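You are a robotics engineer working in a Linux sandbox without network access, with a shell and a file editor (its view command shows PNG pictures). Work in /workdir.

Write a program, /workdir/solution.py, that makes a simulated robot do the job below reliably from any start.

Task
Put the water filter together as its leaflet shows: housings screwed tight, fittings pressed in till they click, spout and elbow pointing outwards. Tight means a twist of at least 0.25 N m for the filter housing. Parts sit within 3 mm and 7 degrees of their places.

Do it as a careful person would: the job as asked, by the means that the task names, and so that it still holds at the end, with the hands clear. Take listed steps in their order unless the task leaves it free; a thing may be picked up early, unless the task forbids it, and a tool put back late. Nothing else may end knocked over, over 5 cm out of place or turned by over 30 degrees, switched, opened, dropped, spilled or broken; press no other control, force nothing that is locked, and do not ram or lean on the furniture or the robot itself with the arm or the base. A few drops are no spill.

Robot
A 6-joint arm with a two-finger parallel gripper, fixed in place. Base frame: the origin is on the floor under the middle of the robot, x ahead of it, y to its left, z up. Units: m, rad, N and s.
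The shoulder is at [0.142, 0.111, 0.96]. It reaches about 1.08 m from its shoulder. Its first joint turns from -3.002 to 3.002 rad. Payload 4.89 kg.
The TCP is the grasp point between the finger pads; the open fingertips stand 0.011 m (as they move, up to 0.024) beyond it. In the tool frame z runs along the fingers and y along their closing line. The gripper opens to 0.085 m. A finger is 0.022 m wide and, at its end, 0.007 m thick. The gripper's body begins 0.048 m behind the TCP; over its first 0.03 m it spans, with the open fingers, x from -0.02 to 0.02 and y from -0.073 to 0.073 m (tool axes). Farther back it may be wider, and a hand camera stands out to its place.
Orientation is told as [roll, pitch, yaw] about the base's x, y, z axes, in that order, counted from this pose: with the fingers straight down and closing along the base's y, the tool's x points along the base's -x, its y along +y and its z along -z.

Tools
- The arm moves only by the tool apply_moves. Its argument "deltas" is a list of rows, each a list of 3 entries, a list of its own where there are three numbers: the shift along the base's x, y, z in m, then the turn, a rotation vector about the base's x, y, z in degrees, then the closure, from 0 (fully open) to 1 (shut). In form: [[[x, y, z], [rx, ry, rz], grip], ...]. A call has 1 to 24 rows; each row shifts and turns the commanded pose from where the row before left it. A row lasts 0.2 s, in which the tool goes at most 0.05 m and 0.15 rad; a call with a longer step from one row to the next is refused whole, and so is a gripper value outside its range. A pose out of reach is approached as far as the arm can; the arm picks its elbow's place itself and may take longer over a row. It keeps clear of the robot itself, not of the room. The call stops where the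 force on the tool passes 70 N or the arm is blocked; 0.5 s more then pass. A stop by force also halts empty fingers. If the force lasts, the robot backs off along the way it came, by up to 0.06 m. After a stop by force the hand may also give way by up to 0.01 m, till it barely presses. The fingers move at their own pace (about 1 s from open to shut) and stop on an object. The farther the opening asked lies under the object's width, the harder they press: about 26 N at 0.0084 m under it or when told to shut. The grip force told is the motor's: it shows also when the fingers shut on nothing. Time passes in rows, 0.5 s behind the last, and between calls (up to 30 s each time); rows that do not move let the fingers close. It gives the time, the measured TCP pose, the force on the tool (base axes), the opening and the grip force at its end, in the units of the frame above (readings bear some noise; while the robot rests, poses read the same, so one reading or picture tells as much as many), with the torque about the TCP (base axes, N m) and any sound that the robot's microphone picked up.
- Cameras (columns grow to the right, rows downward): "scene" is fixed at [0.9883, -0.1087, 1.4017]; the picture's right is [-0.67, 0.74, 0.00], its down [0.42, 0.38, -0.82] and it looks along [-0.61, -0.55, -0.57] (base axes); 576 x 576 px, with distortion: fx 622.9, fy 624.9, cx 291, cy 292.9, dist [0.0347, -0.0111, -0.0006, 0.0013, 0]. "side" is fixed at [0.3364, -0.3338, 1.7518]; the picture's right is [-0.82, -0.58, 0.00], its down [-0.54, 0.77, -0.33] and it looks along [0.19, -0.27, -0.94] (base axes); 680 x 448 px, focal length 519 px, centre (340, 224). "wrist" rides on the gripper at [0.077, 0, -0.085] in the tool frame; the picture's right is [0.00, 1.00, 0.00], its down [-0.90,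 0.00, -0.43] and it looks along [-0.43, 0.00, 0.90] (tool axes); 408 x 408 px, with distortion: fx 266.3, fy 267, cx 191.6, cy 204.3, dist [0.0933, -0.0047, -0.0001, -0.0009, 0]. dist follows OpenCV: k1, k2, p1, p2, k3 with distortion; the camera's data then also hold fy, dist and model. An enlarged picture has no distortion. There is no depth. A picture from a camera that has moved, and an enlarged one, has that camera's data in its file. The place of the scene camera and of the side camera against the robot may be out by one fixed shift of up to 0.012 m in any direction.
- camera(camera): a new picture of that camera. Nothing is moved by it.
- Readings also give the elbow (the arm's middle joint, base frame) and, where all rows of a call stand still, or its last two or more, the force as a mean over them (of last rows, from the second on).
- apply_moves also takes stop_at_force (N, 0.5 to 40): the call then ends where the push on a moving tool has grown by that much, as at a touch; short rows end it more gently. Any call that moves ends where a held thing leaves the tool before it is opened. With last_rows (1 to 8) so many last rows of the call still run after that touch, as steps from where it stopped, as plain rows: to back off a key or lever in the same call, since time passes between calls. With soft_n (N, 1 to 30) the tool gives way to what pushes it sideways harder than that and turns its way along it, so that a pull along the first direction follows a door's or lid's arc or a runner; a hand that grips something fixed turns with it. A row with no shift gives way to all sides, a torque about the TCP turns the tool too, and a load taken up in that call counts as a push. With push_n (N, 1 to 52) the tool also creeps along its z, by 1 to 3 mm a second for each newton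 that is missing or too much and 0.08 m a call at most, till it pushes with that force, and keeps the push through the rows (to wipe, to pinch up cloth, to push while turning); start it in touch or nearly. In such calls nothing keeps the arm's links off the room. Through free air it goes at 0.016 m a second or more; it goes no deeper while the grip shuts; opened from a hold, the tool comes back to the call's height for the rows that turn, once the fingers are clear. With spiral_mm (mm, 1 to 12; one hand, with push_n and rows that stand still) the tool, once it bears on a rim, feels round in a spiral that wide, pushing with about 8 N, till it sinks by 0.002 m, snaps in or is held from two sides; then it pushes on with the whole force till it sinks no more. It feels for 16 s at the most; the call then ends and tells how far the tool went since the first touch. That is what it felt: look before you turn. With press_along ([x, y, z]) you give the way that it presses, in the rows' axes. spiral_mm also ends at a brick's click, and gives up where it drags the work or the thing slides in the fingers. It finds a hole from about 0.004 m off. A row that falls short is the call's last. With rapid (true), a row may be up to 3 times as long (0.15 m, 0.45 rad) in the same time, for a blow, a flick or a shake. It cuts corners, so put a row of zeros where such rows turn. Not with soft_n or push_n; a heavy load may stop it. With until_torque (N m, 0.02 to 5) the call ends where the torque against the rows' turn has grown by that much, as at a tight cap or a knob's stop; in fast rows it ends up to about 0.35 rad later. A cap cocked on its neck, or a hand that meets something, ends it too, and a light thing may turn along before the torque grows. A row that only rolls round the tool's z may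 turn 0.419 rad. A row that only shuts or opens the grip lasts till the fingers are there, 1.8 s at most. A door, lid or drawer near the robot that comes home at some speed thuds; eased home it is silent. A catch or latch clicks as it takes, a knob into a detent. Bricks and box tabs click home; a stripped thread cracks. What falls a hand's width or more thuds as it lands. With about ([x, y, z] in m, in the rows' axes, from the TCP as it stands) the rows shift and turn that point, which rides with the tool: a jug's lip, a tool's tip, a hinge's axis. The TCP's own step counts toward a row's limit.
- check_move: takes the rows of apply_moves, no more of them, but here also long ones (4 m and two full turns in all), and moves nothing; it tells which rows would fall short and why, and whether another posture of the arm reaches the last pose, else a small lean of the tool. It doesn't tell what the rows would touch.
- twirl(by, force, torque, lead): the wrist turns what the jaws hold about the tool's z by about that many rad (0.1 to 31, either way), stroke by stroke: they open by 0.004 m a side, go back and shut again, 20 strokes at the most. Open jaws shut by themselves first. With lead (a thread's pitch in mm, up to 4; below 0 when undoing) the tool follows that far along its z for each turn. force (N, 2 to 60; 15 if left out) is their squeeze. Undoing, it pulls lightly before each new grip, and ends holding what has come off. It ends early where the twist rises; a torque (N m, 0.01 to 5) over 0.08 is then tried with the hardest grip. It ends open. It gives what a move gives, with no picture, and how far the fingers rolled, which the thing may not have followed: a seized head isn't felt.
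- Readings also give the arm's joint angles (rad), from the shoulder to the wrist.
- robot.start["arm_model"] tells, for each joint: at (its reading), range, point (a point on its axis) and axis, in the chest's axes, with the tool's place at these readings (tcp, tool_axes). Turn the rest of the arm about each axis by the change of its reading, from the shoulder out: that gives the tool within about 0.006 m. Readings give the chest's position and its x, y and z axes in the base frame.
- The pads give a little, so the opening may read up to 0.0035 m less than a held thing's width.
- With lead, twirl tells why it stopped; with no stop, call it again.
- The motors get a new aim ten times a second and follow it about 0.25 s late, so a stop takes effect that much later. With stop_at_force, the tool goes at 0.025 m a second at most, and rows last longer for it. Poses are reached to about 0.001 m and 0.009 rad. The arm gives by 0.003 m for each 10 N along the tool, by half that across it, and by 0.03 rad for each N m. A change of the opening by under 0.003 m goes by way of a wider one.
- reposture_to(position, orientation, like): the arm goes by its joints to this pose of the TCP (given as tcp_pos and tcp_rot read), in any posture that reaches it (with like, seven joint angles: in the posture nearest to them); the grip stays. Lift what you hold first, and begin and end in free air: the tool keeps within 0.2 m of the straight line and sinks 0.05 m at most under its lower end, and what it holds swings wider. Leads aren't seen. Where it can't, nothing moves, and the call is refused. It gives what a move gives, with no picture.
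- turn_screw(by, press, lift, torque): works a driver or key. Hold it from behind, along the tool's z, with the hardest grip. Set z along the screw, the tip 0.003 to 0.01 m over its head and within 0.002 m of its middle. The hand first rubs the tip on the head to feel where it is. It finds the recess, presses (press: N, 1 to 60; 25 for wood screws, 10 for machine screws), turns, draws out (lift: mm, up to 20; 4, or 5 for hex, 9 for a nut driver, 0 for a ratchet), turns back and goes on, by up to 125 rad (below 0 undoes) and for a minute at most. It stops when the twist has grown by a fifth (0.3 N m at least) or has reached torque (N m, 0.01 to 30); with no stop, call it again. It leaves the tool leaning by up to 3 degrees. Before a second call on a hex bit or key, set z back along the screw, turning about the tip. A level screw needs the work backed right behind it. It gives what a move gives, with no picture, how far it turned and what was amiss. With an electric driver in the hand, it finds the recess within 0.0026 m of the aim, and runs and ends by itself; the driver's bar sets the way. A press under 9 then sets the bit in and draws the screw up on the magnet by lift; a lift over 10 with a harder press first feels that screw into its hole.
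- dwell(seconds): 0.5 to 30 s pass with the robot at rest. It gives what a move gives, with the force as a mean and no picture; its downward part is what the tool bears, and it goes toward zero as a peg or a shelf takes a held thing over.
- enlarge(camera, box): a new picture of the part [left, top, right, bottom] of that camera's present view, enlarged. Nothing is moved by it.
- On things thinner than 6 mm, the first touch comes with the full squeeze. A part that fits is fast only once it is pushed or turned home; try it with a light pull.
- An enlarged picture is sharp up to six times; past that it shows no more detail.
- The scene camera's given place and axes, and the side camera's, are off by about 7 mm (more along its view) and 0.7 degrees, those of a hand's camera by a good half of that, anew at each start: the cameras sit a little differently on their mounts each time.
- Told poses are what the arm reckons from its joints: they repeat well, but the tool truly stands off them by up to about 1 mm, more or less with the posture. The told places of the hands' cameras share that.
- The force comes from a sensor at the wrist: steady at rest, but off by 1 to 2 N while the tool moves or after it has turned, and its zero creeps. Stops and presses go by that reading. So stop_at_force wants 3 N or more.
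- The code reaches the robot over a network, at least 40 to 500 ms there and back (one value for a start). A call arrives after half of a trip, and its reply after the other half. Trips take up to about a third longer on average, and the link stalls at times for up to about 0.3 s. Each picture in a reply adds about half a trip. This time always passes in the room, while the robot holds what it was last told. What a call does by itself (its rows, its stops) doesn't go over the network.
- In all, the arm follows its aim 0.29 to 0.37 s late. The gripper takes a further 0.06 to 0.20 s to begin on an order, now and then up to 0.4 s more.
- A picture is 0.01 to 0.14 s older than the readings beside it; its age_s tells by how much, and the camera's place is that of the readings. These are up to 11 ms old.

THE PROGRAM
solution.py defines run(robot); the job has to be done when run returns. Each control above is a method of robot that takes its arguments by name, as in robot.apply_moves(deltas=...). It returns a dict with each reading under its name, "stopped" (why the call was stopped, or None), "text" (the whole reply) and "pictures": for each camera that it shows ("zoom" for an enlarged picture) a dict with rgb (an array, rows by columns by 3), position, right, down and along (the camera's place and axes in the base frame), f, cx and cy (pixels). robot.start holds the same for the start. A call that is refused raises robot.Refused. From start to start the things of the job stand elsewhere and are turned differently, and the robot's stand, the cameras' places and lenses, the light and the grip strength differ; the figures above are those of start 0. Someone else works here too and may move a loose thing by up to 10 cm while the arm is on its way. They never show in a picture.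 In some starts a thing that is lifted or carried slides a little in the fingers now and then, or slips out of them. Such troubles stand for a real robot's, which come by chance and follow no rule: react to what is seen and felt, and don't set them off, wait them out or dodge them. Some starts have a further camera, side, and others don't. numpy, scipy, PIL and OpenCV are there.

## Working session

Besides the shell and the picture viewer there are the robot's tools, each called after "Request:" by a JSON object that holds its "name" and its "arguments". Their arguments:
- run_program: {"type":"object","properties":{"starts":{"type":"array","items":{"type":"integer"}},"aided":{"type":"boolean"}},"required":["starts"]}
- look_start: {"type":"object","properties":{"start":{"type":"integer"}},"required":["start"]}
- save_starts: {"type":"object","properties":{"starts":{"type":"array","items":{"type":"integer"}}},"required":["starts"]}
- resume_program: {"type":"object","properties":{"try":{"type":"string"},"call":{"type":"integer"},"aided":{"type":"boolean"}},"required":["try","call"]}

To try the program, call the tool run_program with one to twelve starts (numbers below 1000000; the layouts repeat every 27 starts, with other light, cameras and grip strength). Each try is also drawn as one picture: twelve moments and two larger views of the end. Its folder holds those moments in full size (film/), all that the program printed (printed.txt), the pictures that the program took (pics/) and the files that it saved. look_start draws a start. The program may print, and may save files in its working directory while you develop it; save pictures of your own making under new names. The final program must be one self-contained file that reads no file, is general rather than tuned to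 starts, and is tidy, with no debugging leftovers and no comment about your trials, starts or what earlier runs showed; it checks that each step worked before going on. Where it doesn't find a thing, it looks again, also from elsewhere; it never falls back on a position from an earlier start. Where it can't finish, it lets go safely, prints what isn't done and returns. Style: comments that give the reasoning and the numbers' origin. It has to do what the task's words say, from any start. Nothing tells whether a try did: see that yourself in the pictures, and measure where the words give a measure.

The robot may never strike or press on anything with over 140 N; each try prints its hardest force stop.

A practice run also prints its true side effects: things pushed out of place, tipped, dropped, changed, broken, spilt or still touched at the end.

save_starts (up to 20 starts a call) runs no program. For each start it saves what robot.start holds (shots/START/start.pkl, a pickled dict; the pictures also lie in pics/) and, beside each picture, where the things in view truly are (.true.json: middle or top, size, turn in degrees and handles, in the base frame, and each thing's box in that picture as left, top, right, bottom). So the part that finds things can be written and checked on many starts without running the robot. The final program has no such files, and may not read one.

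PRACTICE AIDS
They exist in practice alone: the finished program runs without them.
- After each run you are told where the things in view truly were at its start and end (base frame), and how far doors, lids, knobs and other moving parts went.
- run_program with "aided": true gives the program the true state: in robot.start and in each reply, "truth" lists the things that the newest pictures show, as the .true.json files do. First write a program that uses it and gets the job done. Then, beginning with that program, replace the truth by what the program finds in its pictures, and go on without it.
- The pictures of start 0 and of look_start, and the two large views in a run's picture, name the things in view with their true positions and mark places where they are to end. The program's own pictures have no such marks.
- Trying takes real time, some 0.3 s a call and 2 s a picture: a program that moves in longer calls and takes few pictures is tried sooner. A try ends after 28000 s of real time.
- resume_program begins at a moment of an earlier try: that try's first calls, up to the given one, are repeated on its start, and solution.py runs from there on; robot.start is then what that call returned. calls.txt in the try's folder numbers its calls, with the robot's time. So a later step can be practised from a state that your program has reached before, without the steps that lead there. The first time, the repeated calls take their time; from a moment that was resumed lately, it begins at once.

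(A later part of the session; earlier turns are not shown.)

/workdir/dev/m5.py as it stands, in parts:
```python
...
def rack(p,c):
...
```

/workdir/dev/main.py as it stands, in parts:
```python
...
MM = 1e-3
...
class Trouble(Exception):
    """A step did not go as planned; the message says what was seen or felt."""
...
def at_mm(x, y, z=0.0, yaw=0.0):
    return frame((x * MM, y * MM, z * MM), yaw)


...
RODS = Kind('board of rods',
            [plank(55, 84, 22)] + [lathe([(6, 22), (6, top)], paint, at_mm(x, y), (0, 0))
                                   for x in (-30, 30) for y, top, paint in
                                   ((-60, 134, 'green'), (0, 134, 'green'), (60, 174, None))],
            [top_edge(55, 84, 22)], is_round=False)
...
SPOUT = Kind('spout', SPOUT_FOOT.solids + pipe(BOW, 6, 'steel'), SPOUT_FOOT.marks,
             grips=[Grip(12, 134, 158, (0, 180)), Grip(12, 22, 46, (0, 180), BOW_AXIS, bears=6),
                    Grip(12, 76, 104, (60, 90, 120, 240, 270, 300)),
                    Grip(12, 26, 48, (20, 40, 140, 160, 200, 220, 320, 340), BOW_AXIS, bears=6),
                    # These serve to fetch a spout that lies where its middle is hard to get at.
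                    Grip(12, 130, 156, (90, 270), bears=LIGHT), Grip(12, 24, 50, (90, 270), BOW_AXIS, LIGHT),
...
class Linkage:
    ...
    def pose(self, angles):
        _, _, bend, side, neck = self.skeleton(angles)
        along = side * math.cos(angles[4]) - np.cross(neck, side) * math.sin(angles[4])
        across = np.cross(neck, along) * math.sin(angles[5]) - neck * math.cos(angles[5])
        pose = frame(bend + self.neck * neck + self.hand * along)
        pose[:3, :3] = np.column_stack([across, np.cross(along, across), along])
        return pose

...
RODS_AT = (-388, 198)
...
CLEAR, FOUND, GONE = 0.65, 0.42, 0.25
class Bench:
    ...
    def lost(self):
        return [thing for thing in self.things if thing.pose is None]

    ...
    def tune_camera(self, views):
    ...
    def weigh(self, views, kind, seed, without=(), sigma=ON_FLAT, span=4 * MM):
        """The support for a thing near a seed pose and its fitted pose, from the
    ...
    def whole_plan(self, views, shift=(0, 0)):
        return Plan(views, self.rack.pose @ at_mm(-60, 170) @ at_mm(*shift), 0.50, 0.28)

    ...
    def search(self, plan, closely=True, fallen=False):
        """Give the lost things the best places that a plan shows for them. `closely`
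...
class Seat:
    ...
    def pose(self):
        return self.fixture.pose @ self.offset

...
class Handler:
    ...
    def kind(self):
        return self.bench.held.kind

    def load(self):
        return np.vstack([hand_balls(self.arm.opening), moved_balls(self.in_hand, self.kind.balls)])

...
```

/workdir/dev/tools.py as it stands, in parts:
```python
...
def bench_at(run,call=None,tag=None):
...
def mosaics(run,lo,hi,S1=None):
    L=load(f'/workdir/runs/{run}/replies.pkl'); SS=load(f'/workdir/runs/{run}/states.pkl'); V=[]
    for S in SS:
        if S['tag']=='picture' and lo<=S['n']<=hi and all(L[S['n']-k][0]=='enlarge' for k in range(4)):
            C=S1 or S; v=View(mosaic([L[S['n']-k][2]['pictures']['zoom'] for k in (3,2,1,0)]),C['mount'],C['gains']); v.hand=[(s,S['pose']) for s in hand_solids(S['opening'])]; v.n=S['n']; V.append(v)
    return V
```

```bash
cd /workdir/dev; cat p3_arm.py
```

```text
# --------------------------------------------------------------------------
# The hand and the arm
# --------------------------------------------------------------------------

FULL_OPEN = 0.0853
DOWN = np.diag([-1.0, 1.0, -1.0, 1.0])  # the tool's axes with the fingers straight down
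# The hand camera in the tool frame, as the task gives it: its columns are the
# picture's right, its down and its line of sight.
CAMERA = frame((0.077, 0, -0.0844), pitch=-25.44 * DEG) @ frame(yaw=90 * DEG)
PAD_HALF, PAD_LENGTH = 11 * MM, 37.5 * MM
# Two lamps hang on the wall over the leaflet. A radius of 0.175 m takes in their shades,
# and 0.035 m are added because their place is reckoned in the rack's frame.
LAMP_AT, LAMP_RADIUS = (-0.21, 0.555, 0.56), 0.21


def fingertip(opening):
    """How far the fingertips stand beyond the TCP. They swing on links of 57 mm,
    from 24 mm when shut to 11 mm when open."""
    return 24 * MM - (57 * MM - math.sqrt((57 * MM) ** 2 - (opening / 2 - 5.5 * MM) ** 2))


def finger_pieces(opening):
    """Corner points (mm) of one finger, and the (y, z) ends of its two links."""
    inner, tip = opening / 2 / MM, fingertip(opening) / MM
    driver = (np.interp(opening, (0, 0.043, 0.085), (55, 63, 64)),
              np.interp(opening, (0, 0.043, 0.085), (-64, -74, -86)))
    knuckle, heel = (inner + 6, tip - 43), (inner + 21, tip - 50)
    return inner, tip, [(knuckle, (12.7, -78), 13), (heel, driver, 7), (knuckle, heel, 7)]


@lru_cache(maxsize=None)
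def hand_balls(opening):
    """The hand as balls (x, y, z, radius) in the tool frame, measured from
    pictures. The bulky pieces carry a margin of 3 mm in their radius."""
    inner, tip, links = finger_pieces(opening)
    across = (-11, -5.5, 0, 5.5, 11)
    pieces = [(lattice(across, (inner, inner + 7.5), tip - np.arange(0, 38, 6.2)), 0),
              (lattice(across, (inner + 13.5,), tip - np.arange(6, 44, 6.2)), 0)]
    for start, end, half in links:
        pieces += [(lattice((-half, 0, half), (y,), (z,)), 8)
                   for y, z in np.linspace(start, end, 3 if start[1] - end[1] < 10 else 6)]
    pieces += [(points * (1, -1, 1), radius) for points, radius in pieces]
    pieces += [(lattice((-12, 0, 12), (-16, -8, 0, 8, 16), (-53,)), 4),  # palm
               (lattice((-10, 10), (-30, 30), (-70, -84)), 12),
               (circle(30, -105, count=12), 11),
               (lattice((0,), (0,), range(-135, -261, -25)), 43),  # body and flange
               (lattice((-54, -42), (-16, 0, 16), (-86, -103, -120)), 6),  # cable box
               (lattice((50, 62), (0,), (-108,)), 11),  # camera and its bracket
               (place(CAMERA, lattice((-11, 0, 11), (-11, 0, 11), (-24, -12, -1))), 6)]
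    return np.vstack([np.column_stack([points, np.full(len(points), radius * MM)])
                      for points, radius in pieces])


@lru_cache(maxsize=None)
def sweep(width, play, back=0.0):
    """The hand's balls when it grips that width, is open by the play, and has backed out."""
    opened = hand_balls(width + 2 * play)
    return np.unique(np.vstack([hand_balls(width), opened, opened - (0, 0, back, 0)]), axis=0)


@lru_cache(maxsize=None)
def hand_solids(opening):
    """The fingers and their links as solids, for what they hide from the camera."""
    inner, tip, links = finger_pieces(opening)
    pieces = [lattice((-12, 12), (inner + 0.5, inner + 14), (tip + 1, tip - 45))]
    pieces += [np.vstack([lattice((-half - 7, half + 7), (y - 6, y + 7), (z - 7, z + 7))
                          for y, z in (start, end)]) for start, end, half in links]
    return [Solid(points * (1, side, 1)) for points in pieces for side in (1, -1)]


class Linkage:
    """Closed-form kinematics of the arm, in the posture that it starts in: three
    parallel joints in an upright plane, then two wrist joints."""

    def __init__(self, start):
        model = start['arm_model']
        points = np.array(model['point']) + start['chest position']
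        side, forward = np.array(model['axis'][1]), -np.array(model['axis'][5])
        tcp = np.add(model['tcp'], start['chest position'])
        self.shoulder = points[0]
        flat = [point - side * ((point - points[0]) @ side) for point in points]
        self.upper, self.fore = norm(flat[3] - flat[1]), norm(flat[4] - flat[3])
        self.offset = (points[5] - points[0]) @ side
        self.neck = (points[6] - points[5]) @ forward
        self.hand = (tcp - points[5]) @ np.array(model['tool_axes'])[:, 2]
        self.limits = np.delete(np.array(model['range']), 2, axis=0) + (0.08, -0.08)
        # check_move reports the robot's own body beyond these, and the hand meeting the
        # forearm. A straighter elbow gives way too easily, and the wrist is singular at 0.
        self.limits[[0, 2, 4]] = (-1.84, 1.9), (0.2, 2.45), (0.35, 2.5)
        self.lamp = None

    def joints(self, pose):
        """The joint angles for a tool pose, or None if it is out of reach."""
        along = pose[:3, 2]
        wrist = pose[:3, 3] - self.hand * along - self.shoulder
        distance = math.hypot(wrist[0], wrist[1])
        if distance < 0.25:
            return None
        pan = heading(wrist) - math.asin(self.offset / distance)
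        c, s = math.cos(pan), math.sin(pan)
        ahead, aside = along[0] * c + along[1] * s, along[1] * c - along[0] * s
        pitch = math.atan2(-ahead, -along[2])
        x = wrist[0] * c + wrist[1] * s - self.neck * math.cos(pitch)
        z = wrist[2] + self.neck * math.sin(pitch)
        bend = (x * x + z * z - self.upper ** 2 - self.fore ** 2) / (2 * self.upper * self.fore)
        if abs(bend) > 1:
            return None
        elbow = math.acos(bend)
        lift = math.atan2(x, z) - math.atan2(self.fore * math.sin(elbow), self.upper + self.fore * bend)
        neck = np.array([c * math.cos(pitch), s * math.cos(pitch), -math.sin(pitch)])
        roll = math.atan2(neck @ pose[:3, 1], -neck @ pose[:3, 0])
        return np.array([pan, lift, elbow, lift + elbow - pitch, math.acos(aside), roll])

    def margin(self, pose, angles):
        """How far a posture lies inside its limits. check_move also has the arm meet the
        body where the upper arm leans back (the sooner the more it is turned left), where
        the forearm ends low and near, and where the tool is drawn far in. The wrist and
        the hand, as balls of 0.09 m, keep off the lamps, which reach upwards from `lamp`."""
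        if angles is None:
            return -math.inf
        pan, lift, elbow = angles[:3]
        out = self.upper * math.sin(lift) + self.fore * math.sin(lift + elbow)
        up = self.upper * math.cos(lift) + self.fore * math.cos(lift + elbow)
        margins = [(angles - self.limits[:, 0]).min(), (self.limits[:, 1] - angles).min(),
                   lift + 0.42 - 0.22 * max(0.0, pan), math.hypot(out, up + 0.2) - 0.325,
                   norm((pose[:3, 3] - self.shoulder)[:2]) - 0.27]
        if self.lamp is not None:
            for back in (0.085, self.hand):
                x, y, z = pose[:3, 3] - back * pose[:3, 2] - self.lamp
                margins.append(math.hypot(x, y, min(z, 0)) - LAMP_RADIUS - 0.09)
        return min(margins)

    def allowed(self, pose, least=0.0):
        """As joints(), but None also where the margin is under `least`."""
        angles = self.joints(pose)
        return angles if self.margin(pose, angles) >= least else None

    def skeleton(self, angles):
        """The elbow, the forearm's end, the wrist's first bend, and two axes."""
        pan, lift, elbow, wrist = angles[:4]
        ahead = np.array([math.cos(pan), math.sin(pan), 0])
        side = np.array([-ahead[1], ahead[0], 0])
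        joint = self.shoulder + self.upper * (ahead * math.sin(lift) + UP * math.cos(lift))
        end = joint + self.fore * (ahead * math.sin(lift + elbow) + UP * math.cos(lift + elbow))
        neck = ahead * math.cos(lift + elbow - wrist) - UP * math.sin(lift + elbow - wrist)
        return joint, end, end + self.offset * side, side, neck

    def pose(self, angles):
        _, _, bend, side, neck = self.skeleton(angles)
        along = side * math.cos(angles[4]) - np.cross(neck, side) * math.sin(angles[4])
        across = np.cross(neck, along) * math.sin(angles[5]) - neck * math.cos(angles[5])
        pose = frame(bend + self.neck * neck + self.hand * along)
        pose[:3, :3] = np.column_stack([across, np.cross(along, across), along])
        return pose

    def balls(self, angles):
        """The forearm and wrist as balls: links of 40 mm radius, with 12 mm to spare."""
        joint, end, bend, side, neck = self.skeleton(angles)
        points = np.vstack([np.linspace(joint, end, 9), np.linspace(end - 0.015 * side, bend, 5),
                            np.linspace(bend - 0.012 * neck, bend + self.neck * neck, 4)])
        return np.column_stack([points, np.full(len(points), 52 * MM)])


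class Obstacles:
    """Things on the bench as upright columns with rounded box footprints. Nothing
    overhangs in this model, so a pose that is free stays free when raised."""

    def __init__(self):
        self.rows, self.owners = [], []

    def add(self, pose, half_x, half_y, radius, top, bore=0.0, owner=None):
        yaw = heading(pose[:3, 0])
        self.rows.append((pose[0, 3], pose[1, 3], math.cos(yaw), math.sin(yaw),
                          half_x, half_y, radius, top, bore))
        self.owners.append(owner)

    def add_thing(self, thing):
        for solid in thing.kind.solids:
            points = place(thing.pose, solid.points)
            top = points[:, 2].max()
            if solid.axis is not None and abs(thing.pose[2, :3] @ solid.axis) > 0.98:
                middle = place(thing.pose, solid.centre)
                radius = norm((points - middle)[:, :2], axis=1).max()
                self.add(frame(middle), 0, 0, radius, top, solid.bore, thing)
            else:
                (x, y), size, angle = cv2.minAreaRect((points[:, :2] / MM).astype(np.float32))
                self.add(at_mm(x, y, yaw=angle * DEG), size[0] * MM / 2, size[1] * MM / 2, 0, top,
                         owner=thing)

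    @cached_property
    def table(self):
        return np.array(self.rows, np.float32).reshape(-1, 9)

    def outside(self, points, near=slice(None)):
        """For each column and point, how far the point lies beside it and over it."""
        x, y, cos, sin, half_x, half_y, radius, top, bore = self.table[near].T[:, :, None]
        points = points.astype(np.float32)
        dx, dy = points[:, 0] - x, points[:, 1] - y
        u, v = np.abs(dx * cos + dy * sin) - half_x, np.abs(dy * cos - dx * sin) - half_y
        out = np.hypot(np.maximum(u, 0), np.maximum(v, 0)) + np.minimum(np.maximum(u, v), 0)
        return np.where(bore > 0, np.maximum(out - radius, bore - out), out - radius), points[:, 2] - top

    def gaps(self, balls):
        """The least distance of the balls from each column, up to 40 mm."""
        x, y, _, _, half_x, half_y, radius, top, _ = self.table.T
        low = (balls[:, :3] - balls[:, 3:]).min(axis=0) - 40 * MM
        high = (balls[:, :3] + balls[:, 3:]).max(axis=0) + 40 * MM
        size = np.hypot(half_x, half_y) + radius
        near = ((top > low[2]) & (x + size > low[0]) & (x - size < high[0])
                & (y + size > low[1]) & (y - size < high[1]))
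        gaps = np.full(len(top), 40 * MM)
        if near.any():
            out, over = self.outside(balls, near)
            distance = (np.hypot(np.maximum(out, 0), np.maximum(over, 0))
                        + np.minimum(np.maximum(out, over), 0) - balls[:, 3])
            gaps[near] = np.minimum(distance.min(axis=1), 40 * MM)
        return gaps

    def gap(self, balls):
        return self.gaps(balls).min(initial=40 * MM)

    def sunk(self, points):
        """How far each point would have to rise to rest on the bench or on a column that
        it is well (3 mm) within."""
        out, over = self.outside(points)
        return np.maximum(np.where(out < -3 * MM, -over, -1).max(axis=0), TABLE - points[:, 2])


def moved_balls(pose, balls):
    return np.column_stack([place(pose, balls[:, :3]), balls[:, 3]])


def over_table(balls):
    return (balls[:, 2] - balls[:, 3]).min() - TABLE


class Arm:
    """Moves the robot and keeps track of the tool's pose.

    The tool follows commanded steps more closely (0.3 mm) than its readings
    tell (0.5 mm), so the pose is the sum of the steps, set right by each hand
    picture, whose camera pose is the finest reading there is."""

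    def __init__(self, robot):
        self.robot, self.reply = robot, robot.start
        self.linkage = Linkage(robot.start)
        self.pose = self.measured()
        self.closure = 0.0
        self.mount, self.gains = np.eye(4), np.ones(3)
        self.heard = ''

    def measured(self):
        pose = frame(self.reply['tcp_pos'])
        pose[:3, :3] = Rotation.from_euler('xyz', self.reply['tcp_rot']).as_matrix()
        return pose @ DOWN

    @property
    def opening(self):
        return round(self.reply['opening'], 3)

    def take(self, reply):
        """Note a reply and return why its call was stopped, or None. After a stop the
        arm's own aim is where it stands."""
        self.reply = reply
        self.heard += ' ' + str(reply.get('heard', ''))
        fell_short = 'out of reach' in reply['text']
        if reply['stopped'] or fell_short:
            self.pose = self.measured()
        if fell_short and not reply['stopped']:
            raise Trouble('the arm does not reach there')
        return reply['stopped']

    def follow(self, poses, **options):
        """Go through the poses, a row each. Returns why it stopped, or None."""
        for first in range(0, len(poses), 24):
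            rows = []
            for pose in poses[first:first + 24]:
                rows.append([(pose[:3, 3] - self.pose[:3, 3]).tolist(),
                             (turn_between(self.pose, pose) / DEG).tolist(), self.closure])
                self.pose = pose
            stopped = self.take(self.robot.apply_moves(deltas=rows, **options))
            if stopped:
                return stopped
        return None

    @staticmethod
    def line(start, end, stride=40 * MM):
        """Rows along a straight line, within the limits of 0.05 m and 0.15 rad."""
        shift, turn = end[:3, 3] - start[:3, 3], turn_between(start, end)
        count = math.ceil(max(norm(shift) / stride, norm(turn) / 0.148, 0.5))
        return [twist(shift * k / count, turn * k / count, start[:3, 3]) @ start
                for k in range(1, count + 1)]

    def swing(self, first, last):
        """Rows along a straight line in joint space, which never leaves the reach."""
        count = 1
        while True:
            poses = [self.linkage.pose(angles) for angles in np.linspace(first, last, count + 1)]
            worst = max(max(norm(b[:3, 3] - a[:3, 3]) / 0.047, norm(turn_between(a, b)) / 0.142)
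                        for a, b in zip(poses, poses[1:]))
            if worst <= 1:
                return poses[1:]
            count = max(count + 1, int(count * worst))

    def move(self, pose, stride=40 * MM):
        stopped = self.follow(self.line(self.pose, pose, stride))
        if stopped:
            raise Trouble(stopped)

    def feel(self, pose, force, stride=2 * MM):
        """Go straight towards a pose until the push grows by `force`; True if it did.
        The arm stops 0.25 s late, which adds about 4 N for each millimetre of stride."""
        return bool(self.follow(self.line(self.pose, pose, stride) + [pose] * 2, stop_at_force=force))

    def set_opening(self, opening):
        """Set the opening that the fingers go to with the next rows."""
        self.closure = float(np.clip(1 - opening / FULL_OPEN, 0, 1))

    def fingers(self, opening):
        self.set_opening(opening)
        self.follow([self.pose])

    def body(self, pose, angles, load):
        """Balls of the hand with its load, and of the arm."""
        return moved_balls(pose, load), self.linkage.balls(angles)

    def raised(self, pose, z):
        """The pose at the height z and its joint angles, moved in or out as far as
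        the arm's reach needs it."""
        linkage = self.linkage
        inwards = unit((linkage.shoulder - pose[:3, 3]) * (1, 1, 0))
        least = np.clip(linkage.margin(pose, linkage.joints(pose)), -1, 0) - 0.01
        for pull in sorted(np.arange(-15, 21) * 10 * MM, key=abs):
            high = shifted(pose, (z - pose[2, 3]) * UP + pull * inwards)
            angles = linkage.allowed(high, least)
            if angles is not None:
                return high, angles
        return None, None

    def route(self, goal, obstacles, load, wary=None):
        """Rows that go up, across and down to the goal, no higher than it takes to
        keep 15 mm from everything, or None. `wary` holds further obstacles that
        count only on the way across."""
        def gap(pose, *sets):
            angles = self.linkage.allowed(pose, least)
            if angles is None:
                return -1.0
            hand, arm = self.body(pose, angles, load)
            return min(over_table(hand), *(found.gap(balls) for found in sets for balls in (hand, arm)))

        def upright_or_free(low, high):
            return (norm((high - low)[:2, 3]) < 1 * MM
                    or all(gap(pose, obstacles) > min(3 * MM, gap(low, obstacles) - 0.5 * MM)
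                           for pose in self.line(low, high, 15 * MM)))

        start = self.pose
        # The ends may lie a little outside the limits; the way between them no farther.
        margins = [self.linkage.margin(end, self.linkage.joints(end)) for end in (start, goal)]
        least = np.clip(min(margins), -1, 0) - 0.02
        for z in np.arange(min(start[2, 3], goal[2, 3]), 1.25, 15 * MM):
            (rise, first), (drop, last) = (self.raised(end, max(z, end[2, 3])) for end in (start, goal))
            if rise is None or drop is None:
                continue
            across = self.swing(first, last)
            checks = [rise, drop] + [self.linkage.pose(angles)
                                     for angles in np.linspace(first, last, 2 * len(across) + 1)]
            if (all(gap(pose, obstacles, wary or obstacles) >= 15 * MM for pose in checks)
                    and upright_or_free(start, rise) and upright_or_free(goal, drop)):
                # Rows of rest keep the lagging arm from cutting corners, and let it settle.
                up = self.line(start, rise) + [rise] if rise[2, 3] - start[2, 3] > 2 * MM else []
                down = [drop] + self.line(drop, goal) if drop[2, 3] - goal[2, 3] > 2 * MM else []
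                rows = (up + across + down)[:-1] + [goal] * 3
                return [pose for a, b in zip([start] + rows, rows) for pose in self.line(a, b, 0.0495)]
        return None

    def enlarged(self, x, y, half):
        box = [int(x - half), int(y - half), int(x + half), int(y + half)]
        return self.robot.enlarge(camera='wrist', box=box)['pictures']['zoom']

    def picture(self, target=None, span=None):
        """A hand picture `span` wide about a target. With no span it is the whole
        view, pieced together from four enlarged quarters for their finer detail."""
        lens = self.robot.start['pictures']['wrist']
        size = lens['rgb'].shape[0]
        if span is None:
            half = size // 4 + 3
            picture = mosaic([self.enlarged(x, y, half) for x in (half, size - half) for y in (half, size - half)])
        else:
            local = place(inv(self.pose @ CAMERA @ self.mount), target)
            middle = np.array([lens['cx'], lens['cy']]) + lens['f'] * local[:2] / local[2]
            half = int(np.clip(lens['f'] * span / local[2], size / 6, size) / 2)
            picture = self.enlarged(*np.clip(middle, half, size - half).astype(int), half)
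        view = View(picture, self.mount, self.gains)
        self.pose = view.told @ inv(CAMERA)
        view.hand = [(solid, self.pose) for solid in hand_solids(self.opening)]
        return view
```

```bash
cd /workdir/dev; cat > x.py <<'E'
from tools import *
import main
for run in sys.argv[1:]:
    SS=load(f'/workdir/runs/{run}/states.pkl'); P=[s for s in SS if s['tag']=='picture']
    k=[i for i,s in enumerate(P) if not np.allclose(s['mount'],np.eye(4))][0]; S=P[k-1]
    b=bench_at(run,S['n']); V=mosaics(run,1,S['n'],S); r0=b.rack.pose.copy(); T=time.time()
    b.tune_camera(V); print(run,'rack moved',((inv(r0)@b.rack.pose)[:2,3]*1e3).round(1),'%.0fs'%(time.time()-T))
    corner = b.rack.pose @ at_mm(*RODS_AT); score, pose = b.weigh(V, RODS, corner, span=50 * MM); b.rods.pose = pose if score > GONE else corner
    b.look=lambda *a,**k:(_ for _ in ()).throw(Trouble('x'))
    b.study=lambda t:t.pose
    b.search(b.whole_plan(V),closely=False)
    truth=load(f'/workdir/runs/{run}/replies.pkl')[0][2].get('truth') or []
    print('  block',b.block.pose is not None and (b.block.centre*1e3).round(),'spout',[(t.centre*1e3).round() if t.pose is not None else None for t in b.things if t.kind is SPOUT],[(t['name'],np.round(np.array(t['centre'])*1e3)) for t in truth if 'spout' in t['name'] or 'socket' in t['name']],'lost',[t.kind.name for t in b.lost()],'%.0fs'%(time.time()-T),flush=True)
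E
OMP_NUM_THREADS=1 python x.py 033_start49 033_start47 033_start48 033_start50 & OMP_NUM_THREADS=1 python x.py 033_start44 033_start45 033_start46 033_start23; wait
```

```text
033_start44 rack moved [-2.4 -6.6] 2s
  block [732. 689. 755.] spout [array([735., 652., 848.])] [] lost [] 26s
033_start49 rack moved [41.8 -6.9] 2s
  block [716. 658. 755.] spout [array([703., 624., 847.])] [] lost [] 31s
033_start45 rack moved [-4.9  4.9] 2s
  block [ 567. -787.  755.] spout [array([ 531., -786.,  847.])] [] lost [] 27s
033_start47 rack moved [ 0.5 -1.6] 2s
  block [ 553. -845.  755.] spout [array([ 521., -861.,  848.])] [] lost [] 28s
033_start46 rack moved [-4.9 -1.2] 2s
  block [724. 644. 755.] spout [array([724., 608., 848.])] [] lost [] 28s
033_start48 rack moved [5.6 0.9] 2s
  block [ 678. -798.  755.] spout [array([ 642., -804.,  847.])] [] lost [] 28s
033_start23 rack moved [ 3.5 -4.1] 2s
  block [ 706. -747.  755.] spout [array([ 670., -752.,  848.])] [] lost [] 28s
033_start50 rack moved [2.4 4.7] 2s
  block [ 706. -748.  755.] spout [array([ 670., -753.,  848.])] [] lost [] 27s
```

```bash
cd /workdir/dev; cat t_plan.py | head -40; cat t_sum.sh; (OMP_NUM_THREADS=1 timeout 500 python t_plan.py 0 1 3 5 7 9 > d1.txt 2>&1 &  OMP_NUM_THREADS=1 timeout 500 python t_plan.py 2 6 8 10 14 15 > d2.txt 2>&1; wait); cut -c1-420 d1.txt d2.txt
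```

```text
"""kinematic dry run of the planner on stored scenes"""
from t_search import *
import os; DEBUG=os.environ.get('D')
SC=pickle.load(open('/workdir/dev/scenes.pkl','rb')); STARTS=sorted(SC)
def bench_of(n):
    class R: start=SC[n][0]
    b=Bench(Arm(R()))
    for t,p in zip([b.base,b.rack,b.rods]+b.things,SC[n][1]): t.pose=p
    b.arm.linkage.lamp=place(b.rack.pose,LAMP_AT)
    return b
if __name__=='__main__':
  for n in map(int,sys.argv[1:]):
    b=bench_of(n); out=[]; t00=time.time()
    for kind,seat in steps(b):
        c=[t for t in b.loose() if t.kind is kind]
        if not c: out.append('none:'+kind.name); continue
        t=c[0]; s=kind.name.split()[-1][:4]+':'
        if b.on_top(t,t.pose): s+='UNDER '
        for k in range(4):
            t0=time.time(); P=Planner(b,t); m=P.towards(seat)
            if DEBUG and (m is None or DEBUG in kind.name): import t_why; print(s,' pick',t_why.why(P,t,likenesses(kind,t.pose),62*DEG,.03),'\n put',t_why.why(P,t,seat.poses(kind),93*DEG,seat.stations[0]))
            if m is None: s+='FAIL'; t.pose=seat.pose; break
            p=m.target.pose
            s+='%.1f(%d,%d%s)'%(m.cost,tilt(m.source.pose@m.hold.tool@DOWN)/DEG+.5,tilt(p@m.hold.tool@DOWN)/DEG+.5,('t' if m.source.play<.005 else '')+('p' if m.hold.family[0]>=len(kind.grips) else ''))
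            if time.time()-t0>4: s+='[%ds]'%(time.time()-t0)
            t.pose=p
            if kind.is_round and tilt(p)>1.8: t.pose=frame((*t.centre[:2],TABLE),heading(p[:3,2]))@kind.rests[1]
            if m.seat is seat: break
            s+=(m.seat.fixture.kind.name[-4:]+'>') if m.seat.depth else '_>'
        if kind is HOUSING and not Planner(b,t).transfer(None,only=lambda h:h.family[2:]==(0,0)): s+='NOVERT'
        t.mounted=True; out+=[s] if len(s)>15 or 'FAIL' in s else []
    print(n,'%ds'%(time.time()-t00),' '.join(out),flush=True)
# usage: t_sum.sh run : troubles, slides and repeated presses
for d in /workdir/runs/$1_start*; do echo "== $(basename $d)"; awk '/ take /{t=$4" "$5; n=0} /TROUBLE|check lost|dragged|Traceback|Error/{print} / press /{ if ($0 ~ / press (4|6|8|10)[ .]/) n++; if(n==3) print $1, "3+ presses", t} /watch/{split($0,a,"slid \\["); split(a[2],b,"[] ]"); if (b[1]^2+b[2]^2+b[3]^2>6) print}' $d/log.txt | sed 's/  */ /g' | cut -c1-140; done
0 22s bung:2.4(30,38)_>2.4(17,45) spou:2.1(21,20)rack>0.1(0,0) elbo:0.7(15,15)[4s]_>2.6(30,60)rack>2.0(30,30)
1 14s spou:2.4(54,52)lock>1.3(38,38) elbo:1.8(0,0p)[4s]_>2.5(30,60)rack>1.4(15,15)
3 20s seal:UNDER 1.6(0,0) spou:1.9(21,20)rack>0.1(0,0) elbo:1.8(0,0p)[7s]_>2.5(30,60)rack>2.0(22,22)
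Traceback (most recent call last):
  File "/workdir/dev/t_plan.py", line 13, in <module>
    b=bench_of(n); out=[]; t00=time.time()
  File "/workdir/dev/t_plan.py", line 6, in bench_of
    class R: start=SC[n][0]
  File "/workdir/dev/t_plan.py", line 6, in R
    class R: start=SC[n][0]
                   ~~^^^
KeyError: 5
2 11s spou:1.8(39,37)lock>1.3(38,38) elbo:2.5(30,60)rack>1.5(15,15)
6 11s elbo:2.6(30,60)rack>1.4(15,15)
8 14s elbo:1.3(15,15)[4s]_>2.6(30,60)rack>1.5(15,15)
10 13s seal:UNDER 1.7(0,0) spou:1.8(39,37)lock>1.4(38,38) elbo:0.4(0,0)_>2.5(30,60)rack>1.4(15,15)
14 12s seal:FAIL seal:UNDER FAIL spou:1.8(39,37)rack>0.2(8,8) elbo:1.5(0,0p)_>2.5(30,60)rack>1.4(15,15)
15 19s bung:1.9(45,23)_>2.6(9,53) spou:2.1(46,45)lock>1.3(38,38) elbo:1.3(30,30)[5s]_>2.6(30,60)rack>1.4(15,15)
```

Request:
{"name": "run_program", "arguments": {"starts": [47,48,49,68,51,88,69,67], "aided": true}}

```text
start 47: the program ran to its end; ended at 1221 s after 570 calls; force stops 0; side effects: none; picture: runs/034_start47/film.png
truly, at the start (base frame, m): filter base middle [0.396, -0.664, 0.771], turned -180.0 degrees; housing seal middle [0.655, -0.687, 0.743], turned -167.0 degrees; sediment cartridge middle [0.573, -0.684, 0.789], turned 174.0 degrees; cartridge bung middle [0.561, -0.519, 0.761], turned -70.0 degrees; housing seal middle [0.39, -0.803, 0.743], turned 173.0 degrees; carbon cartridge middle [0.576, -0.75, 0.789], turned -75.0 degrees; cartridge bung middle [0.429, -0.428, 0.749], turned 165.0 degrees; housing seal middle [0.306, -0.865, 0.743], turned 10.0 degrees; mineral cartridge middle [0.633, -0.556, 0.789], turned 85.0 degrees; cartridge bung middle [0.407, -0.526, 0.749], turned -91.0 degrees; filter housing middle [0.127, -0.631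, 0.809], turned 28.0 degrees; filter housing middle [0.191, -0.728, 0.809], turned 163.0 degrees; filter housing middle [0.198, -0.813, 0.809], turned 88.0 degrees; inlet elbow middle [0.455, -0.773, 0.749], turned -89.0 degrees; pressure meter middle [0.627, -0.467, 0.76], turned 125.0 degrees; flush stopper middle [0.186, -0.534, 0.756], turned 45.0 degrees
truly, at the end (base frame, m): filter base middle [0.397, -0.664, 0.771], turned 178.0 degrees; housing seal middle [0.308, -0.689, 0.771], turned -121.0 degrees; sediment cartridge middle [0.484, -0.693, 0.837], turned 161.0 degrees; cartridge bung middle [0.396, -0.692, 0.886], turned -83.0 degrees; housing seal middle [0.484, -0.693, 0.771], turned -114.0 degrees; carbon cartridge middle [0.396, -0.691, 0.837], turned -91.0 degrees; cartridge bung middle [0.308, -0.69, 0.886], turned 17.0 degrees; housing seal middle [0.396, -0.691, 0.771], turned 16.0 degrees; mineral cartridge middle [0.308, -0.689, 0.837], turned 74.0 degrees; cartridge bung middle [0.483, -0.694, 0.886], turned -85.0 degrees; filter housing middle [0.308, -0.689, 0.844], turned 12.0 degrees; filter housing middle [0.396, -0.691, 0.844], turned -176.0 degrees; filter housing middle [0.484, -0.694, 0.844], turned 94.0 degrees; inlet elbow middle [0.516, -0.627, 0.79], turned 178.0 degrees; pressure meter middle [0.453, -0.626, 0.789], turned 50.0 degrees; flush stopper middle [0.398, -0.624, 0.785], turned 67.0 degrees
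The filter is assembled.
sim 1221 real 1223

start 48: the program ran to its end; ended at 1405 s after 619 calls; force stops 0; side effects: none; picture: runs/034_start48/film.png
truly, at the start (base frame, m): filter base middle [0.445, -0.6, 0.771], turned 180.0 degrees; housing seal middle [0.57, -0.737, 0.743], turned -54.0 degrees; sediment cartridge middle [0.623, -0.64, 0.789], turned 77.0 degrees; cartridge bung middle [0.498, -0.76, 0.749], turned 21.0 degrees; housing seal middle [0.436, -0.759, 0.743], turned -165.0 degrees; carbon cartridge middle [0.713, -0.669, 0.789], turned -82.0 degrees; cartridge bung middle [0.724, -0.602, 0.749], turned -140.0 degrees; housing seal middle [0.346, -0.74, 0.743], turned -166.0 degrees; mineral cartridge middle [0.659, -0.532, 0.789], turned -146.0 degrees; cartridge bung middle [0.328, -0.395, 0.749], turned 152.0 degrees; filter housing middle [0.158, -0.609, 0.809], turned 102.0 degrees; filter housing middle [0.262, -0.593, 0.809], turned -178.0 degrees; filter housing middle [0.243, -0.779, 0.809], turned 91.0 degrees; inlet elbow middle [0.273, -0.52, 0.749], turned 126.0 degrees; pressure meter middle [0.266, -0.705, 0.76], turned 26.0 degrees; flush stopper middle [0.433, -0.76, 0.749], turned -36.0 degrees
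truly, at the end (base frame, m): filter base middle [0.444, -0.595, 0.771], turned 178.0 degrees; housing seal middle [0.443, -0.622, 0.771], turned -100.0 degrees; sediment cartridge middle [0.531, -0.625, 0.837], turned 74.0 degrees; cartridge bung middle [0.532, -0.625, 0.886], turned 31.0 degrees; housing seal middle [0.531, -0.625, 0.771], turned -93.0 degrees; carbon cartridge middle [0.443, -0.622, 0.837], turned -112.0 degrees; cartridge bung middle [0.355, -0.62, 0.886], turned -169.0 degrees; housing seal middle [0.355, -0.619, 0.771], turned -153.0 degrees; mineral cartridge middle [0.355, -0.619, 0.837], turned -176.0 degrees; cartridge bung middle [0.443, -0.622, 0.886], turned 163.0 degrees; filter housing middle [0.531, -0.625, 0.844], turned 114.0 degrees; filter housing middle [0.355, -0.62, 0.844], turned -164.0 degrees; filter housing middle [0.443, -0.622, 0.844], turned 102.0 degrees; inlet elbow middle [0.563, -0.559, 0.79], turned 178.0 degrees; pressure meter middle [0.5, -0.557, 0.789], turned -5.0 degrees; flush stopper middle [0.445, -0.555, 0.785], turned -164.0 degrees
The filter is assembled.
sim 1405 real 1327

start 49: the program ran to its end; ended at 1149 s after 549 calls; force stops 0; side effects: none; picture: runs/034_start49/film.png
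truly, at the start (base frame, m): filter base middle [0.557, 0.487, 0.771], turned -91.0 degrees; housing seal middle [0.603, 0.775, 0.743], turned -176.0 degrees; sediment cartridge middle [0.627, 0.702, 0.789], turned 23.0 degrees; cartridge bung middle [0.343, 0.516, 0.749], turned 75.0 degrees; housing seal middle [0.69, 0.512, 0.743], turned 46.0 degrees; carbon cartridge middle [0.481, 0.71, 0.789], turned -168.0 degrees; cartridge bung middle [0.33, 0.335, 0.749], turned -71.0 degrees; housing seal middle [0.697, 0.362, 0.743], turned -84.0 degrees; mineral cartridge middle [0.418, 0.739, 0.789], turned 137.0 degrees; cartridge bung middle [0.449, 0.472, 0.749], turned 150.0 degrees; filter housing middle [0.384, 0.258, 0.809], turned -108.0 degrees; filter housing middle [0.566, 0.253, 0.809], turned -161.0 degrees; filter housing middle [0.659, 0.272, 0.809], turned 147.0 degrees; inlet elbow middle [0.666, 0.38, 0.751], turned 75.0 degrees; pressure meter middle [0.488, 0.291, 0.76], turned -52.0 degrees; flush stopper middle [0.444, 0.355, 0.756], turned -114.0 degrees
truly, at the end (base frame, m): filter base middle [0.556, 0.486, 0.771], turned -91.0 degrees; housing seal middle [0.583, 0.485, 0.771], turned -33.0 degrees; sediment cartridge middle [0.585, 0.574, 0.837], turned 30.0 degrees; cartridge bung middle [0.581, 0.398, 0.886], turned 100.0 degrees; housing seal middle [0.584, 0.573, 0.771], turned 57.0 degrees; carbon cartridge middle [0.583, 0.486, 0.837], turned -171.0 degrees; cartridge bung middle [0.585, 0.574, 0.886], turned -12.0 degrees; housing seal middle [0.581, 0.398, 0.771], turned -72.0 degrees; mineral cartridge middle [0.581, 0.398, 0.837], turned 106.0 degrees; cartridge bung middle [0.583, 0.486, 0.886], turned -180.0 degrees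; filter housing middle [0.583, 0.486, 0.844], turned -115.0 degrees; filter housing middle [0.584, 0.574, 0.844], turned -147.0 degrees; filter housing middle [0.581, 0.398, 0.844], turned 153.0 degrees; inlet elbow middle [0.518, 0.605, 0.79], turned -91.0 degrees; pressure meter middle [0.517, 0.542, 0.789], turned -110.0 degrees; flush stopper middle [0.516, 0.487, 0.785], turned -116.0 degrees
seal: the fingers are empty
The filter is assembled.
sim 1149 real 1150

start 68: the program ran to its end; ended at 2097 s after 1165 calls; force stops 0; side effects: filter housing0 on the floor; picture: runs/034_start68/film.png
truly, at the start (base frame, m): filter base middle [0.407, -0.709, 0.771], turned -74.0 degrees; housing seal middle [0.564, -0.823, 0.743], turned -16.0 degrees; sediment cartridge middle [0.557, -0.565, 0.789], turned 3.0 degrees; cartridge bung middle [0.61, -0.456, 0.749], turned 81.0 degrees; housing seal middle [0.718, -0.728, 0.743], turned -5.0 degrees; carbon cartridge middle [0.579, -0.625, 0.789], turned 163.0 degrees; cartridge bung middle [0.579, -0.7, 0.749], turned 63.0 degrees; housing seal middle [0.248, -0.886, 0.743], turned -48.0 degrees; mineral cartridge middle [0.646, -0.679, 0.789], turned -47.0 degrees; cartridge bung middle [0.711, -0.573, 0.749], turned 115.0 degrees; filter housing middle [0.244, -0.563, 0.809], turned -176.0 degrees; filter housing middle [0.25, -0.656, 0.809], turned 95.0 degrees; filter housing middle [0.242, -0.755, 0.809], turned 1.0 degrees; inlet elbow middle [0.348, -0.441, 0.749], turned 74.0 degrees; pressure meter middle [0.204, -0.488, 0.76], turned 135.0 degrees; flush stopper middle [0.432, -0.432, 0.756], turned 2.0 degrees
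truly, at the end (base frame, m): filter base middle [0.407, -0.709, 0.771], turned -74.0 degrees; housing seal middle [0.457, -0.786, 0.771], turned 16.0 degrees; sediment cartridge middle [0.41, -0.617, 0.837], turned 13.0 degrees; cartridge bung middle [0.458, -0.786, 0.886], turned 96.0 degrees; housing seal middle [0.433, -0.701, 0.771], turned 11.0 degrees; carbon cartridge middle [0.433, -0.701, 0.837], turned 147.0 degrees; cartridge bung middle [0.433, -0.701, 0.886], turned 19.0 degrees; housing seal middle [0.409, -0.616, 0.771], turned -61.0 degrees; mineral cartridge middle [0.458, -0.786, 0.837], turned -70.0 degrees; cartridge bung middle [0.409, -0.617, 0.886], turned 96.0 degrees; filter housing middle [0.344, -0.25, 0.028], turned 165.0 degrees; filter housing middle [0.433, -0.701, 0.844], turned 98.0 degrees; filter housing middle [0.41, -0.617, 0.844], turned 36.0 degrees; inlet elbow middle [0.348, -0.441, 0.749], turned 74.0 degrees; pressure meter middle [0.204, -0.488, 0.76], turned 135.0 degrees; flush stopper middle [0.432, -0.432, 0.756], turned 2.0 degrees
sediment cartridge: a mineral cartridge seems to have moved
housing: stopped in row 11: the held thing left the tool; the commanded pose is now the measured one
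housing: it is nowhere to be seen
housing: it is nowhere to be seen
Not done: housing, pressure meter, flush stopper, valve, spout, inlet elbow
sim 2097 real 1851

start 51: the program ran to its end; ended at 1320 s after 559 calls; force stops 0; side effects: none; picture: runs/034_start51/film.png
truly, at the start (base frame, m): filter base middle [0.539, 0.477, 0.771], turned -83.0 degrees; housing seal middle [0.754, 0.542, 0.743], turned -30.0 degrees; sediment cartridge middle [0.756, 0.467, 0.789], turned 106.0 degrees; cartridge bung middle [0.621, 0.68, 0.749], turned -137.0 degrees; housing seal middle [0.67, 0.478, 0.743], turned -170.0 degrees; carbon cartridge middle [0.502, 0.68, 0.789], turned 30.0 degrees; cartridge bung middle [0.329, 0.616, 0.749], turned 161.0 degrees; housing seal middle [0.67, 0.384, 0.743], turned 94.0 degrees; mineral cartridge middle [0.428, 0.739, 0.789], turned -97.0 degrees; cartridge bung middle [0.422, 0.64, 0.749], turned -35.0 degrees; filter housing middle [0.637, 0.206, 0.809], turned 166.0 degrees; filter housing middle [0.525, 0.264, 0.809], turned -95.0 degrees; filter housing middle [0.683, 0.287, 0.809], turned -87.0 degrees; inlet elbow middle [0.41, 0.264, 0.749], turned 50.0 degrees; pressure meter middle [0.677, 0.523, 0.752], turned -126.0 degrees; flush stopper middle [0.335, 0.448, 0.756], turned 178.0 degrees
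truly, at the end (base frame, m): filter base middle [0.536, 0.475, 0.771], turned -84.0 degrees; housing seal middle [0.555, 0.565, 0.771], turned -43.0 degrees; sediment cartridge middle [0.555, 0.565, 0.837], turned 125.0 degrees; cartridge bung middle [0.556, 0.565, 0.886], turned -130.0 degrees; housing seal middle [0.573, 0.39, 0.771], turned 180.0 degrees; carbon cartridge middle [0.564, 0.478, 0.837], turned 22.0 degrees; cartridge bung middle [0.563, 0.479, 0.886], turned 161.0 degrees; housing seal middle [0.563, 0.478, 0.771], turned 84.0 degrees; mineral cartridge middle [0.573, 0.391, 0.837], turned -137.0 degrees; cartridge bung middle [0.572, 0.391, 0.886], turned -15.0 degrees; filter housing middle [0.572, 0.39, 0.844], turned -178.0 degrees; filter housing middle [0.554, 0.565, 0.844], turned -84.0 degrees; filter housing middle [0.563, 0.478, 0.844], turned -65.0 degrees; inlet elbow middle [0.484, 0.588, 0.79], turned -83.0 degrees; pressure meter middle [0.491, 0.526, 0.789], turned 101.0 degrees; flush stopper middle [0.497, 0.471, 0.785], turned 158.0 degrees
The filter is assembled.
sim 1320 real 1255

start 88: the program ran to its end; ended at 1316 s after 563 calls; force stops 0; side effects: none; picture: runs/034_start88/film.png
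truly, at the start (base frame, m): filter base middle [0.374, -0.585, 0.771], turned 177.0 degrees; housing seal middle [0.682, -0.495, 0.743], turned -100.0 degrees; sediment cartridge middle [0.363, -0.722, 0.789], turned 150.0 degrees; cartridge bung middle [0.327, -0.386, 0.749], turned -35.0 degrees; housing seal middle [0.178, -0.839, 0.743], turned -70.0 degrees; carbon cartridge middle [0.634, -0.416, 0.789], turned -4.0 degrees; cartridge bung middle [0.69, -0.674, 0.749], turned -171.0 degrees; housing seal middle [0.258, -0.727, 0.743], turned 178.0 degrees; mineral cartridge middle [0.571, -0.555, 0.789], turned -154.0 degrees; cartridge bung middle [0.436, -0.479, 0.749], turned -164.0 degrees; filter housing middle [0.154, -0.473, 0.809], turned -167.0 degrees; filter housing middle [0.147, -0.597, 0.809], turned -63.0 degrees; filter housing middle [0.178, -0.679, 0.809], turned 179.0 degrees; inlet elbow middle [0.675, -0.576, 0.749], turned 8.0 degrees; pressure meter middle [0.18, -0.385, 0.76], turned 163.0 degrees; flush stopper middle [0.475, -0.388, 0.756], turned -7.0 degrees
truly, at the end (base frame, m): filter base middle [0.374, -0.584, 0.771], turned 176.0 degrees; housing seal middle [0.285, -0.605, 0.771], turned -165.0 degrees; sediment cartridge middle [0.46, -0.617, 0.837], turned 161.0 degrees; cartridge bung middle [0.46, -0.617, 0.886], turned -16.0 degrees; housing seal middle [0.372, -0.611, 0.771], turned -80.0 degrees; carbon cartridge middle [0.372, -0.612, 0.837], turned -31.0 degrees; cartridge bung middle [0.284, -0.606, 0.886], turned 135.0 degrees; housing seal middle [0.46, -0.616, 0.771], turned -172.0 degrees; mineral cartridge middle [0.284, -0.605, 0.837], turned -172.0 degrees; cartridge bung middle [0.371, -0.611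, 0.886], turned -151.0 degrees; filter housing middle [0.372, -0.611, 0.844], turned -150.0 degrees; filter housing middle [0.284, -0.605, 0.844], turned -43.0 degrees; filter housing middle [0.46, -0.617, 0.844], turned -170.0 degrees; inlet elbow middle [0.495, -0.552, 0.79], turned 176.0 degrees; pressure meter middle [0.431, -0.548, 0.789], turned -171.0 degrees; flush stopper middle [0.377, -0.544, 0.785], turned -28.0 degrees
seal: a seal seems to have moved
The filter is assembled.
sim 1316 real 1246

start 69: the program ran to its end; ended at 1442 s after 588 calls; force stops 0; side effects: none; picture: runs/034_start69/film.png
truly, at the start (base frame, m): filter base middle [0.647, 0.426, 0.771], turned -86.0 degrees; housing seal middle [0.777, 0.537, 0.743], turned -100.0 degrees; sediment cartridge middle [0.625, 0.635, 0.789], turned 73.0 degrees; cartridge bung middle [0.536, 0.721, 0.749], turned -145.0 degrees; housing seal middle [0.772, 0.448, 0.743], turned -92.0 degrees; carbon cartridge middle [0.691, 0.708, 0.789], turned 57.0 degrees; cartridge bung middle [0.478, 0.654, 0.749], turned -144.0 degrees; housing seal middle [0.798, 0.362, 0.743], turned -96.0 degrees; mineral cartridge middle [0.553, 0.618, 0.789], turned 121.0 degrees; cartridge bung middle [0.744, 0.589, 0.749], turned 1.0 degrees; filter housing middle [0.455, 0.212, 0.809], turned -105.0 degrees; filter housing middle [0.807, 0.253, 0.809], turned -126.0 degrees; filter housing middle [0.656, 0.221, 0.809], turned -141.0 degrees; inlet elbow middle [0.572, 0.233, 0.749], turned 125.0 degrees; pressure meter middle [0.434, 0.39, 0.76], turned 171.0 degrees; flush stopper middle [0.434, 0.555, 0.756], turned -107.0 degrees
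truly, at the end (base frame, m): filter base middle [0.645, 0.425, 0.771], turned -87.0 degrees; housing seal middle [0.676, 0.34, 0.771], turned -67.0 degrees; sediment cartridge middle [0.667, 0.515, 0.837], turned 71.0 degrees; cartridge bung middle [0.667, 0.514, 0.886], turned -166.0 degrees; housing seal middle [0.667, 0.515, 0.771], turned -87.0 degrees; carbon cartridge middle [0.671, 0.427, 0.837], turned 31.0 degrees; cartridge bung middle [0.672, 0.427, 0.886], turned -173.0 degrees; housing seal middle [0.671, 0.427, 0.771], turned -110.0 degrees; mineral cartridge middle [0.677, 0.339, 0.837], turned 101.0 degrees; cartridge bung middle [0.677, 0.339, 0.886], turned 7.0 degrees; filter housing middle [0.666, 0.515, 0.844], turned -102.0 degrees; filter housing middle [0.672, 0.427, 0.844], turned -117.0 degrees; filter housing middle [0.677, 0.339, 0.844], turned -128.0 degrees; inlet elbow middle [0.598, 0.541, 0.79], turned -87.0 degrees; pressure meter middle [0.601, 0.478, 0.789], turned 128.0 degrees; flush stopper middle [0.605, 0.423, 0.785], turned -131.0 degrees
bung: the bung is not where it was
The filter is assembled.
sim 1442 real 1299

start 67: the program ran to its end; ended at 1311 s after 610 calls; force stops 0; side effects: none; picture: runs/034_start67/film.png
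truly, at the start (base frame, m): filter base middle [0.556, 0.483, 0.771], turned -92.0 degrees; housing seal middle [0.515, 0.772, 0.743], turned -126.0 degrees; sediment cartridge middle [0.484, 0.655, 0.789], turned -91.0 degrees; cartridge bung middle [0.337, 0.343, 0.749], turned 167.0 degrees; housing seal middle [0.615, 0.769, 0.743], turned -149.0 degrees; carbon cartridge middle [0.62, 0.693, 0.789], turned -90.0 degrees; cartridge bung middle [0.436, 0.27, 0.749], turned 125.0 degrees; housing seal middle [0.72, 0.414, 0.743], turned 146.0 degrees; mineral cartridge middle [0.406, 0.749, 0.789], turned 171.0 degrees; cartridge bung middle [0.466, 0.77, 0.749], turned 165.0 degrees; filter housing middle [0.359, 0.267, 0.809], turned -36.0 degrees; filter housing middle [0.537, 0.263, 0.809], turned -166.0 degrees; filter housing middle [0.632, 0.266, 0.809], turned 65.0 degrees; inlet elbow middle [0.34, 0.485, 0.749], turned 126.0 degrees; pressure meter middle [0.447, 0.399, 0.76], turned 96.0 degrees; flush stopper middle [0.656, 0.366, 0.756], turned -98.0 degrees
truly, at the end (base frame, m): filter base middle [0.557, 0.484, 0.771], turned -93.0 degrees; housing seal middle [0.583, 0.483, 0.771], turned -147.0 degrees; sediment cartridge middle [0.588, 0.571, 0.837], turned -88.0 degrees; cartridge bung middle [0.58, 0.394, 0.886], turned -143.0 degrees; housing seal middle [0.58, 0.395, 0.771], turned 179.0 degrees; carbon cartridge middle [0.584, 0.483, 0.837], turned -116.0 degrees; cartridge bung middle [0.584, 0.483, 0.886], turned -162.0 degrees; housing seal middle [0.588, 0.57, 0.771], turned -171.0 degrees; mineral cartridge middle [0.58, 0.395, 0.837], turned 143.0 degrees; cartridge bung middle [0.588, 0.571, 0.886], turned 152.0 degrees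; filter housing middle [0.58, 0.395, 0.844], turned -38.0 degrees; filter housing middle [0.587, 0.57, 0.844], turned -146.0 degrees; filter housing middle [0.584, 0.483, 0.844], turned 73.0 degrees; inlet elbow middle [0.522, 0.604, 0.79], turned -93.0 degrees; pressure meter middle [0.519, 0.54, 0.789], turned 54.0 degrees; flush stopper middle [0.517, 0.485, 0.785], turned 109.0 degrees
seal: a seal seems to have moved
pressure meter: the pressure meter is not where it was
The filter is assembled.
sim 1311 real 1239
```

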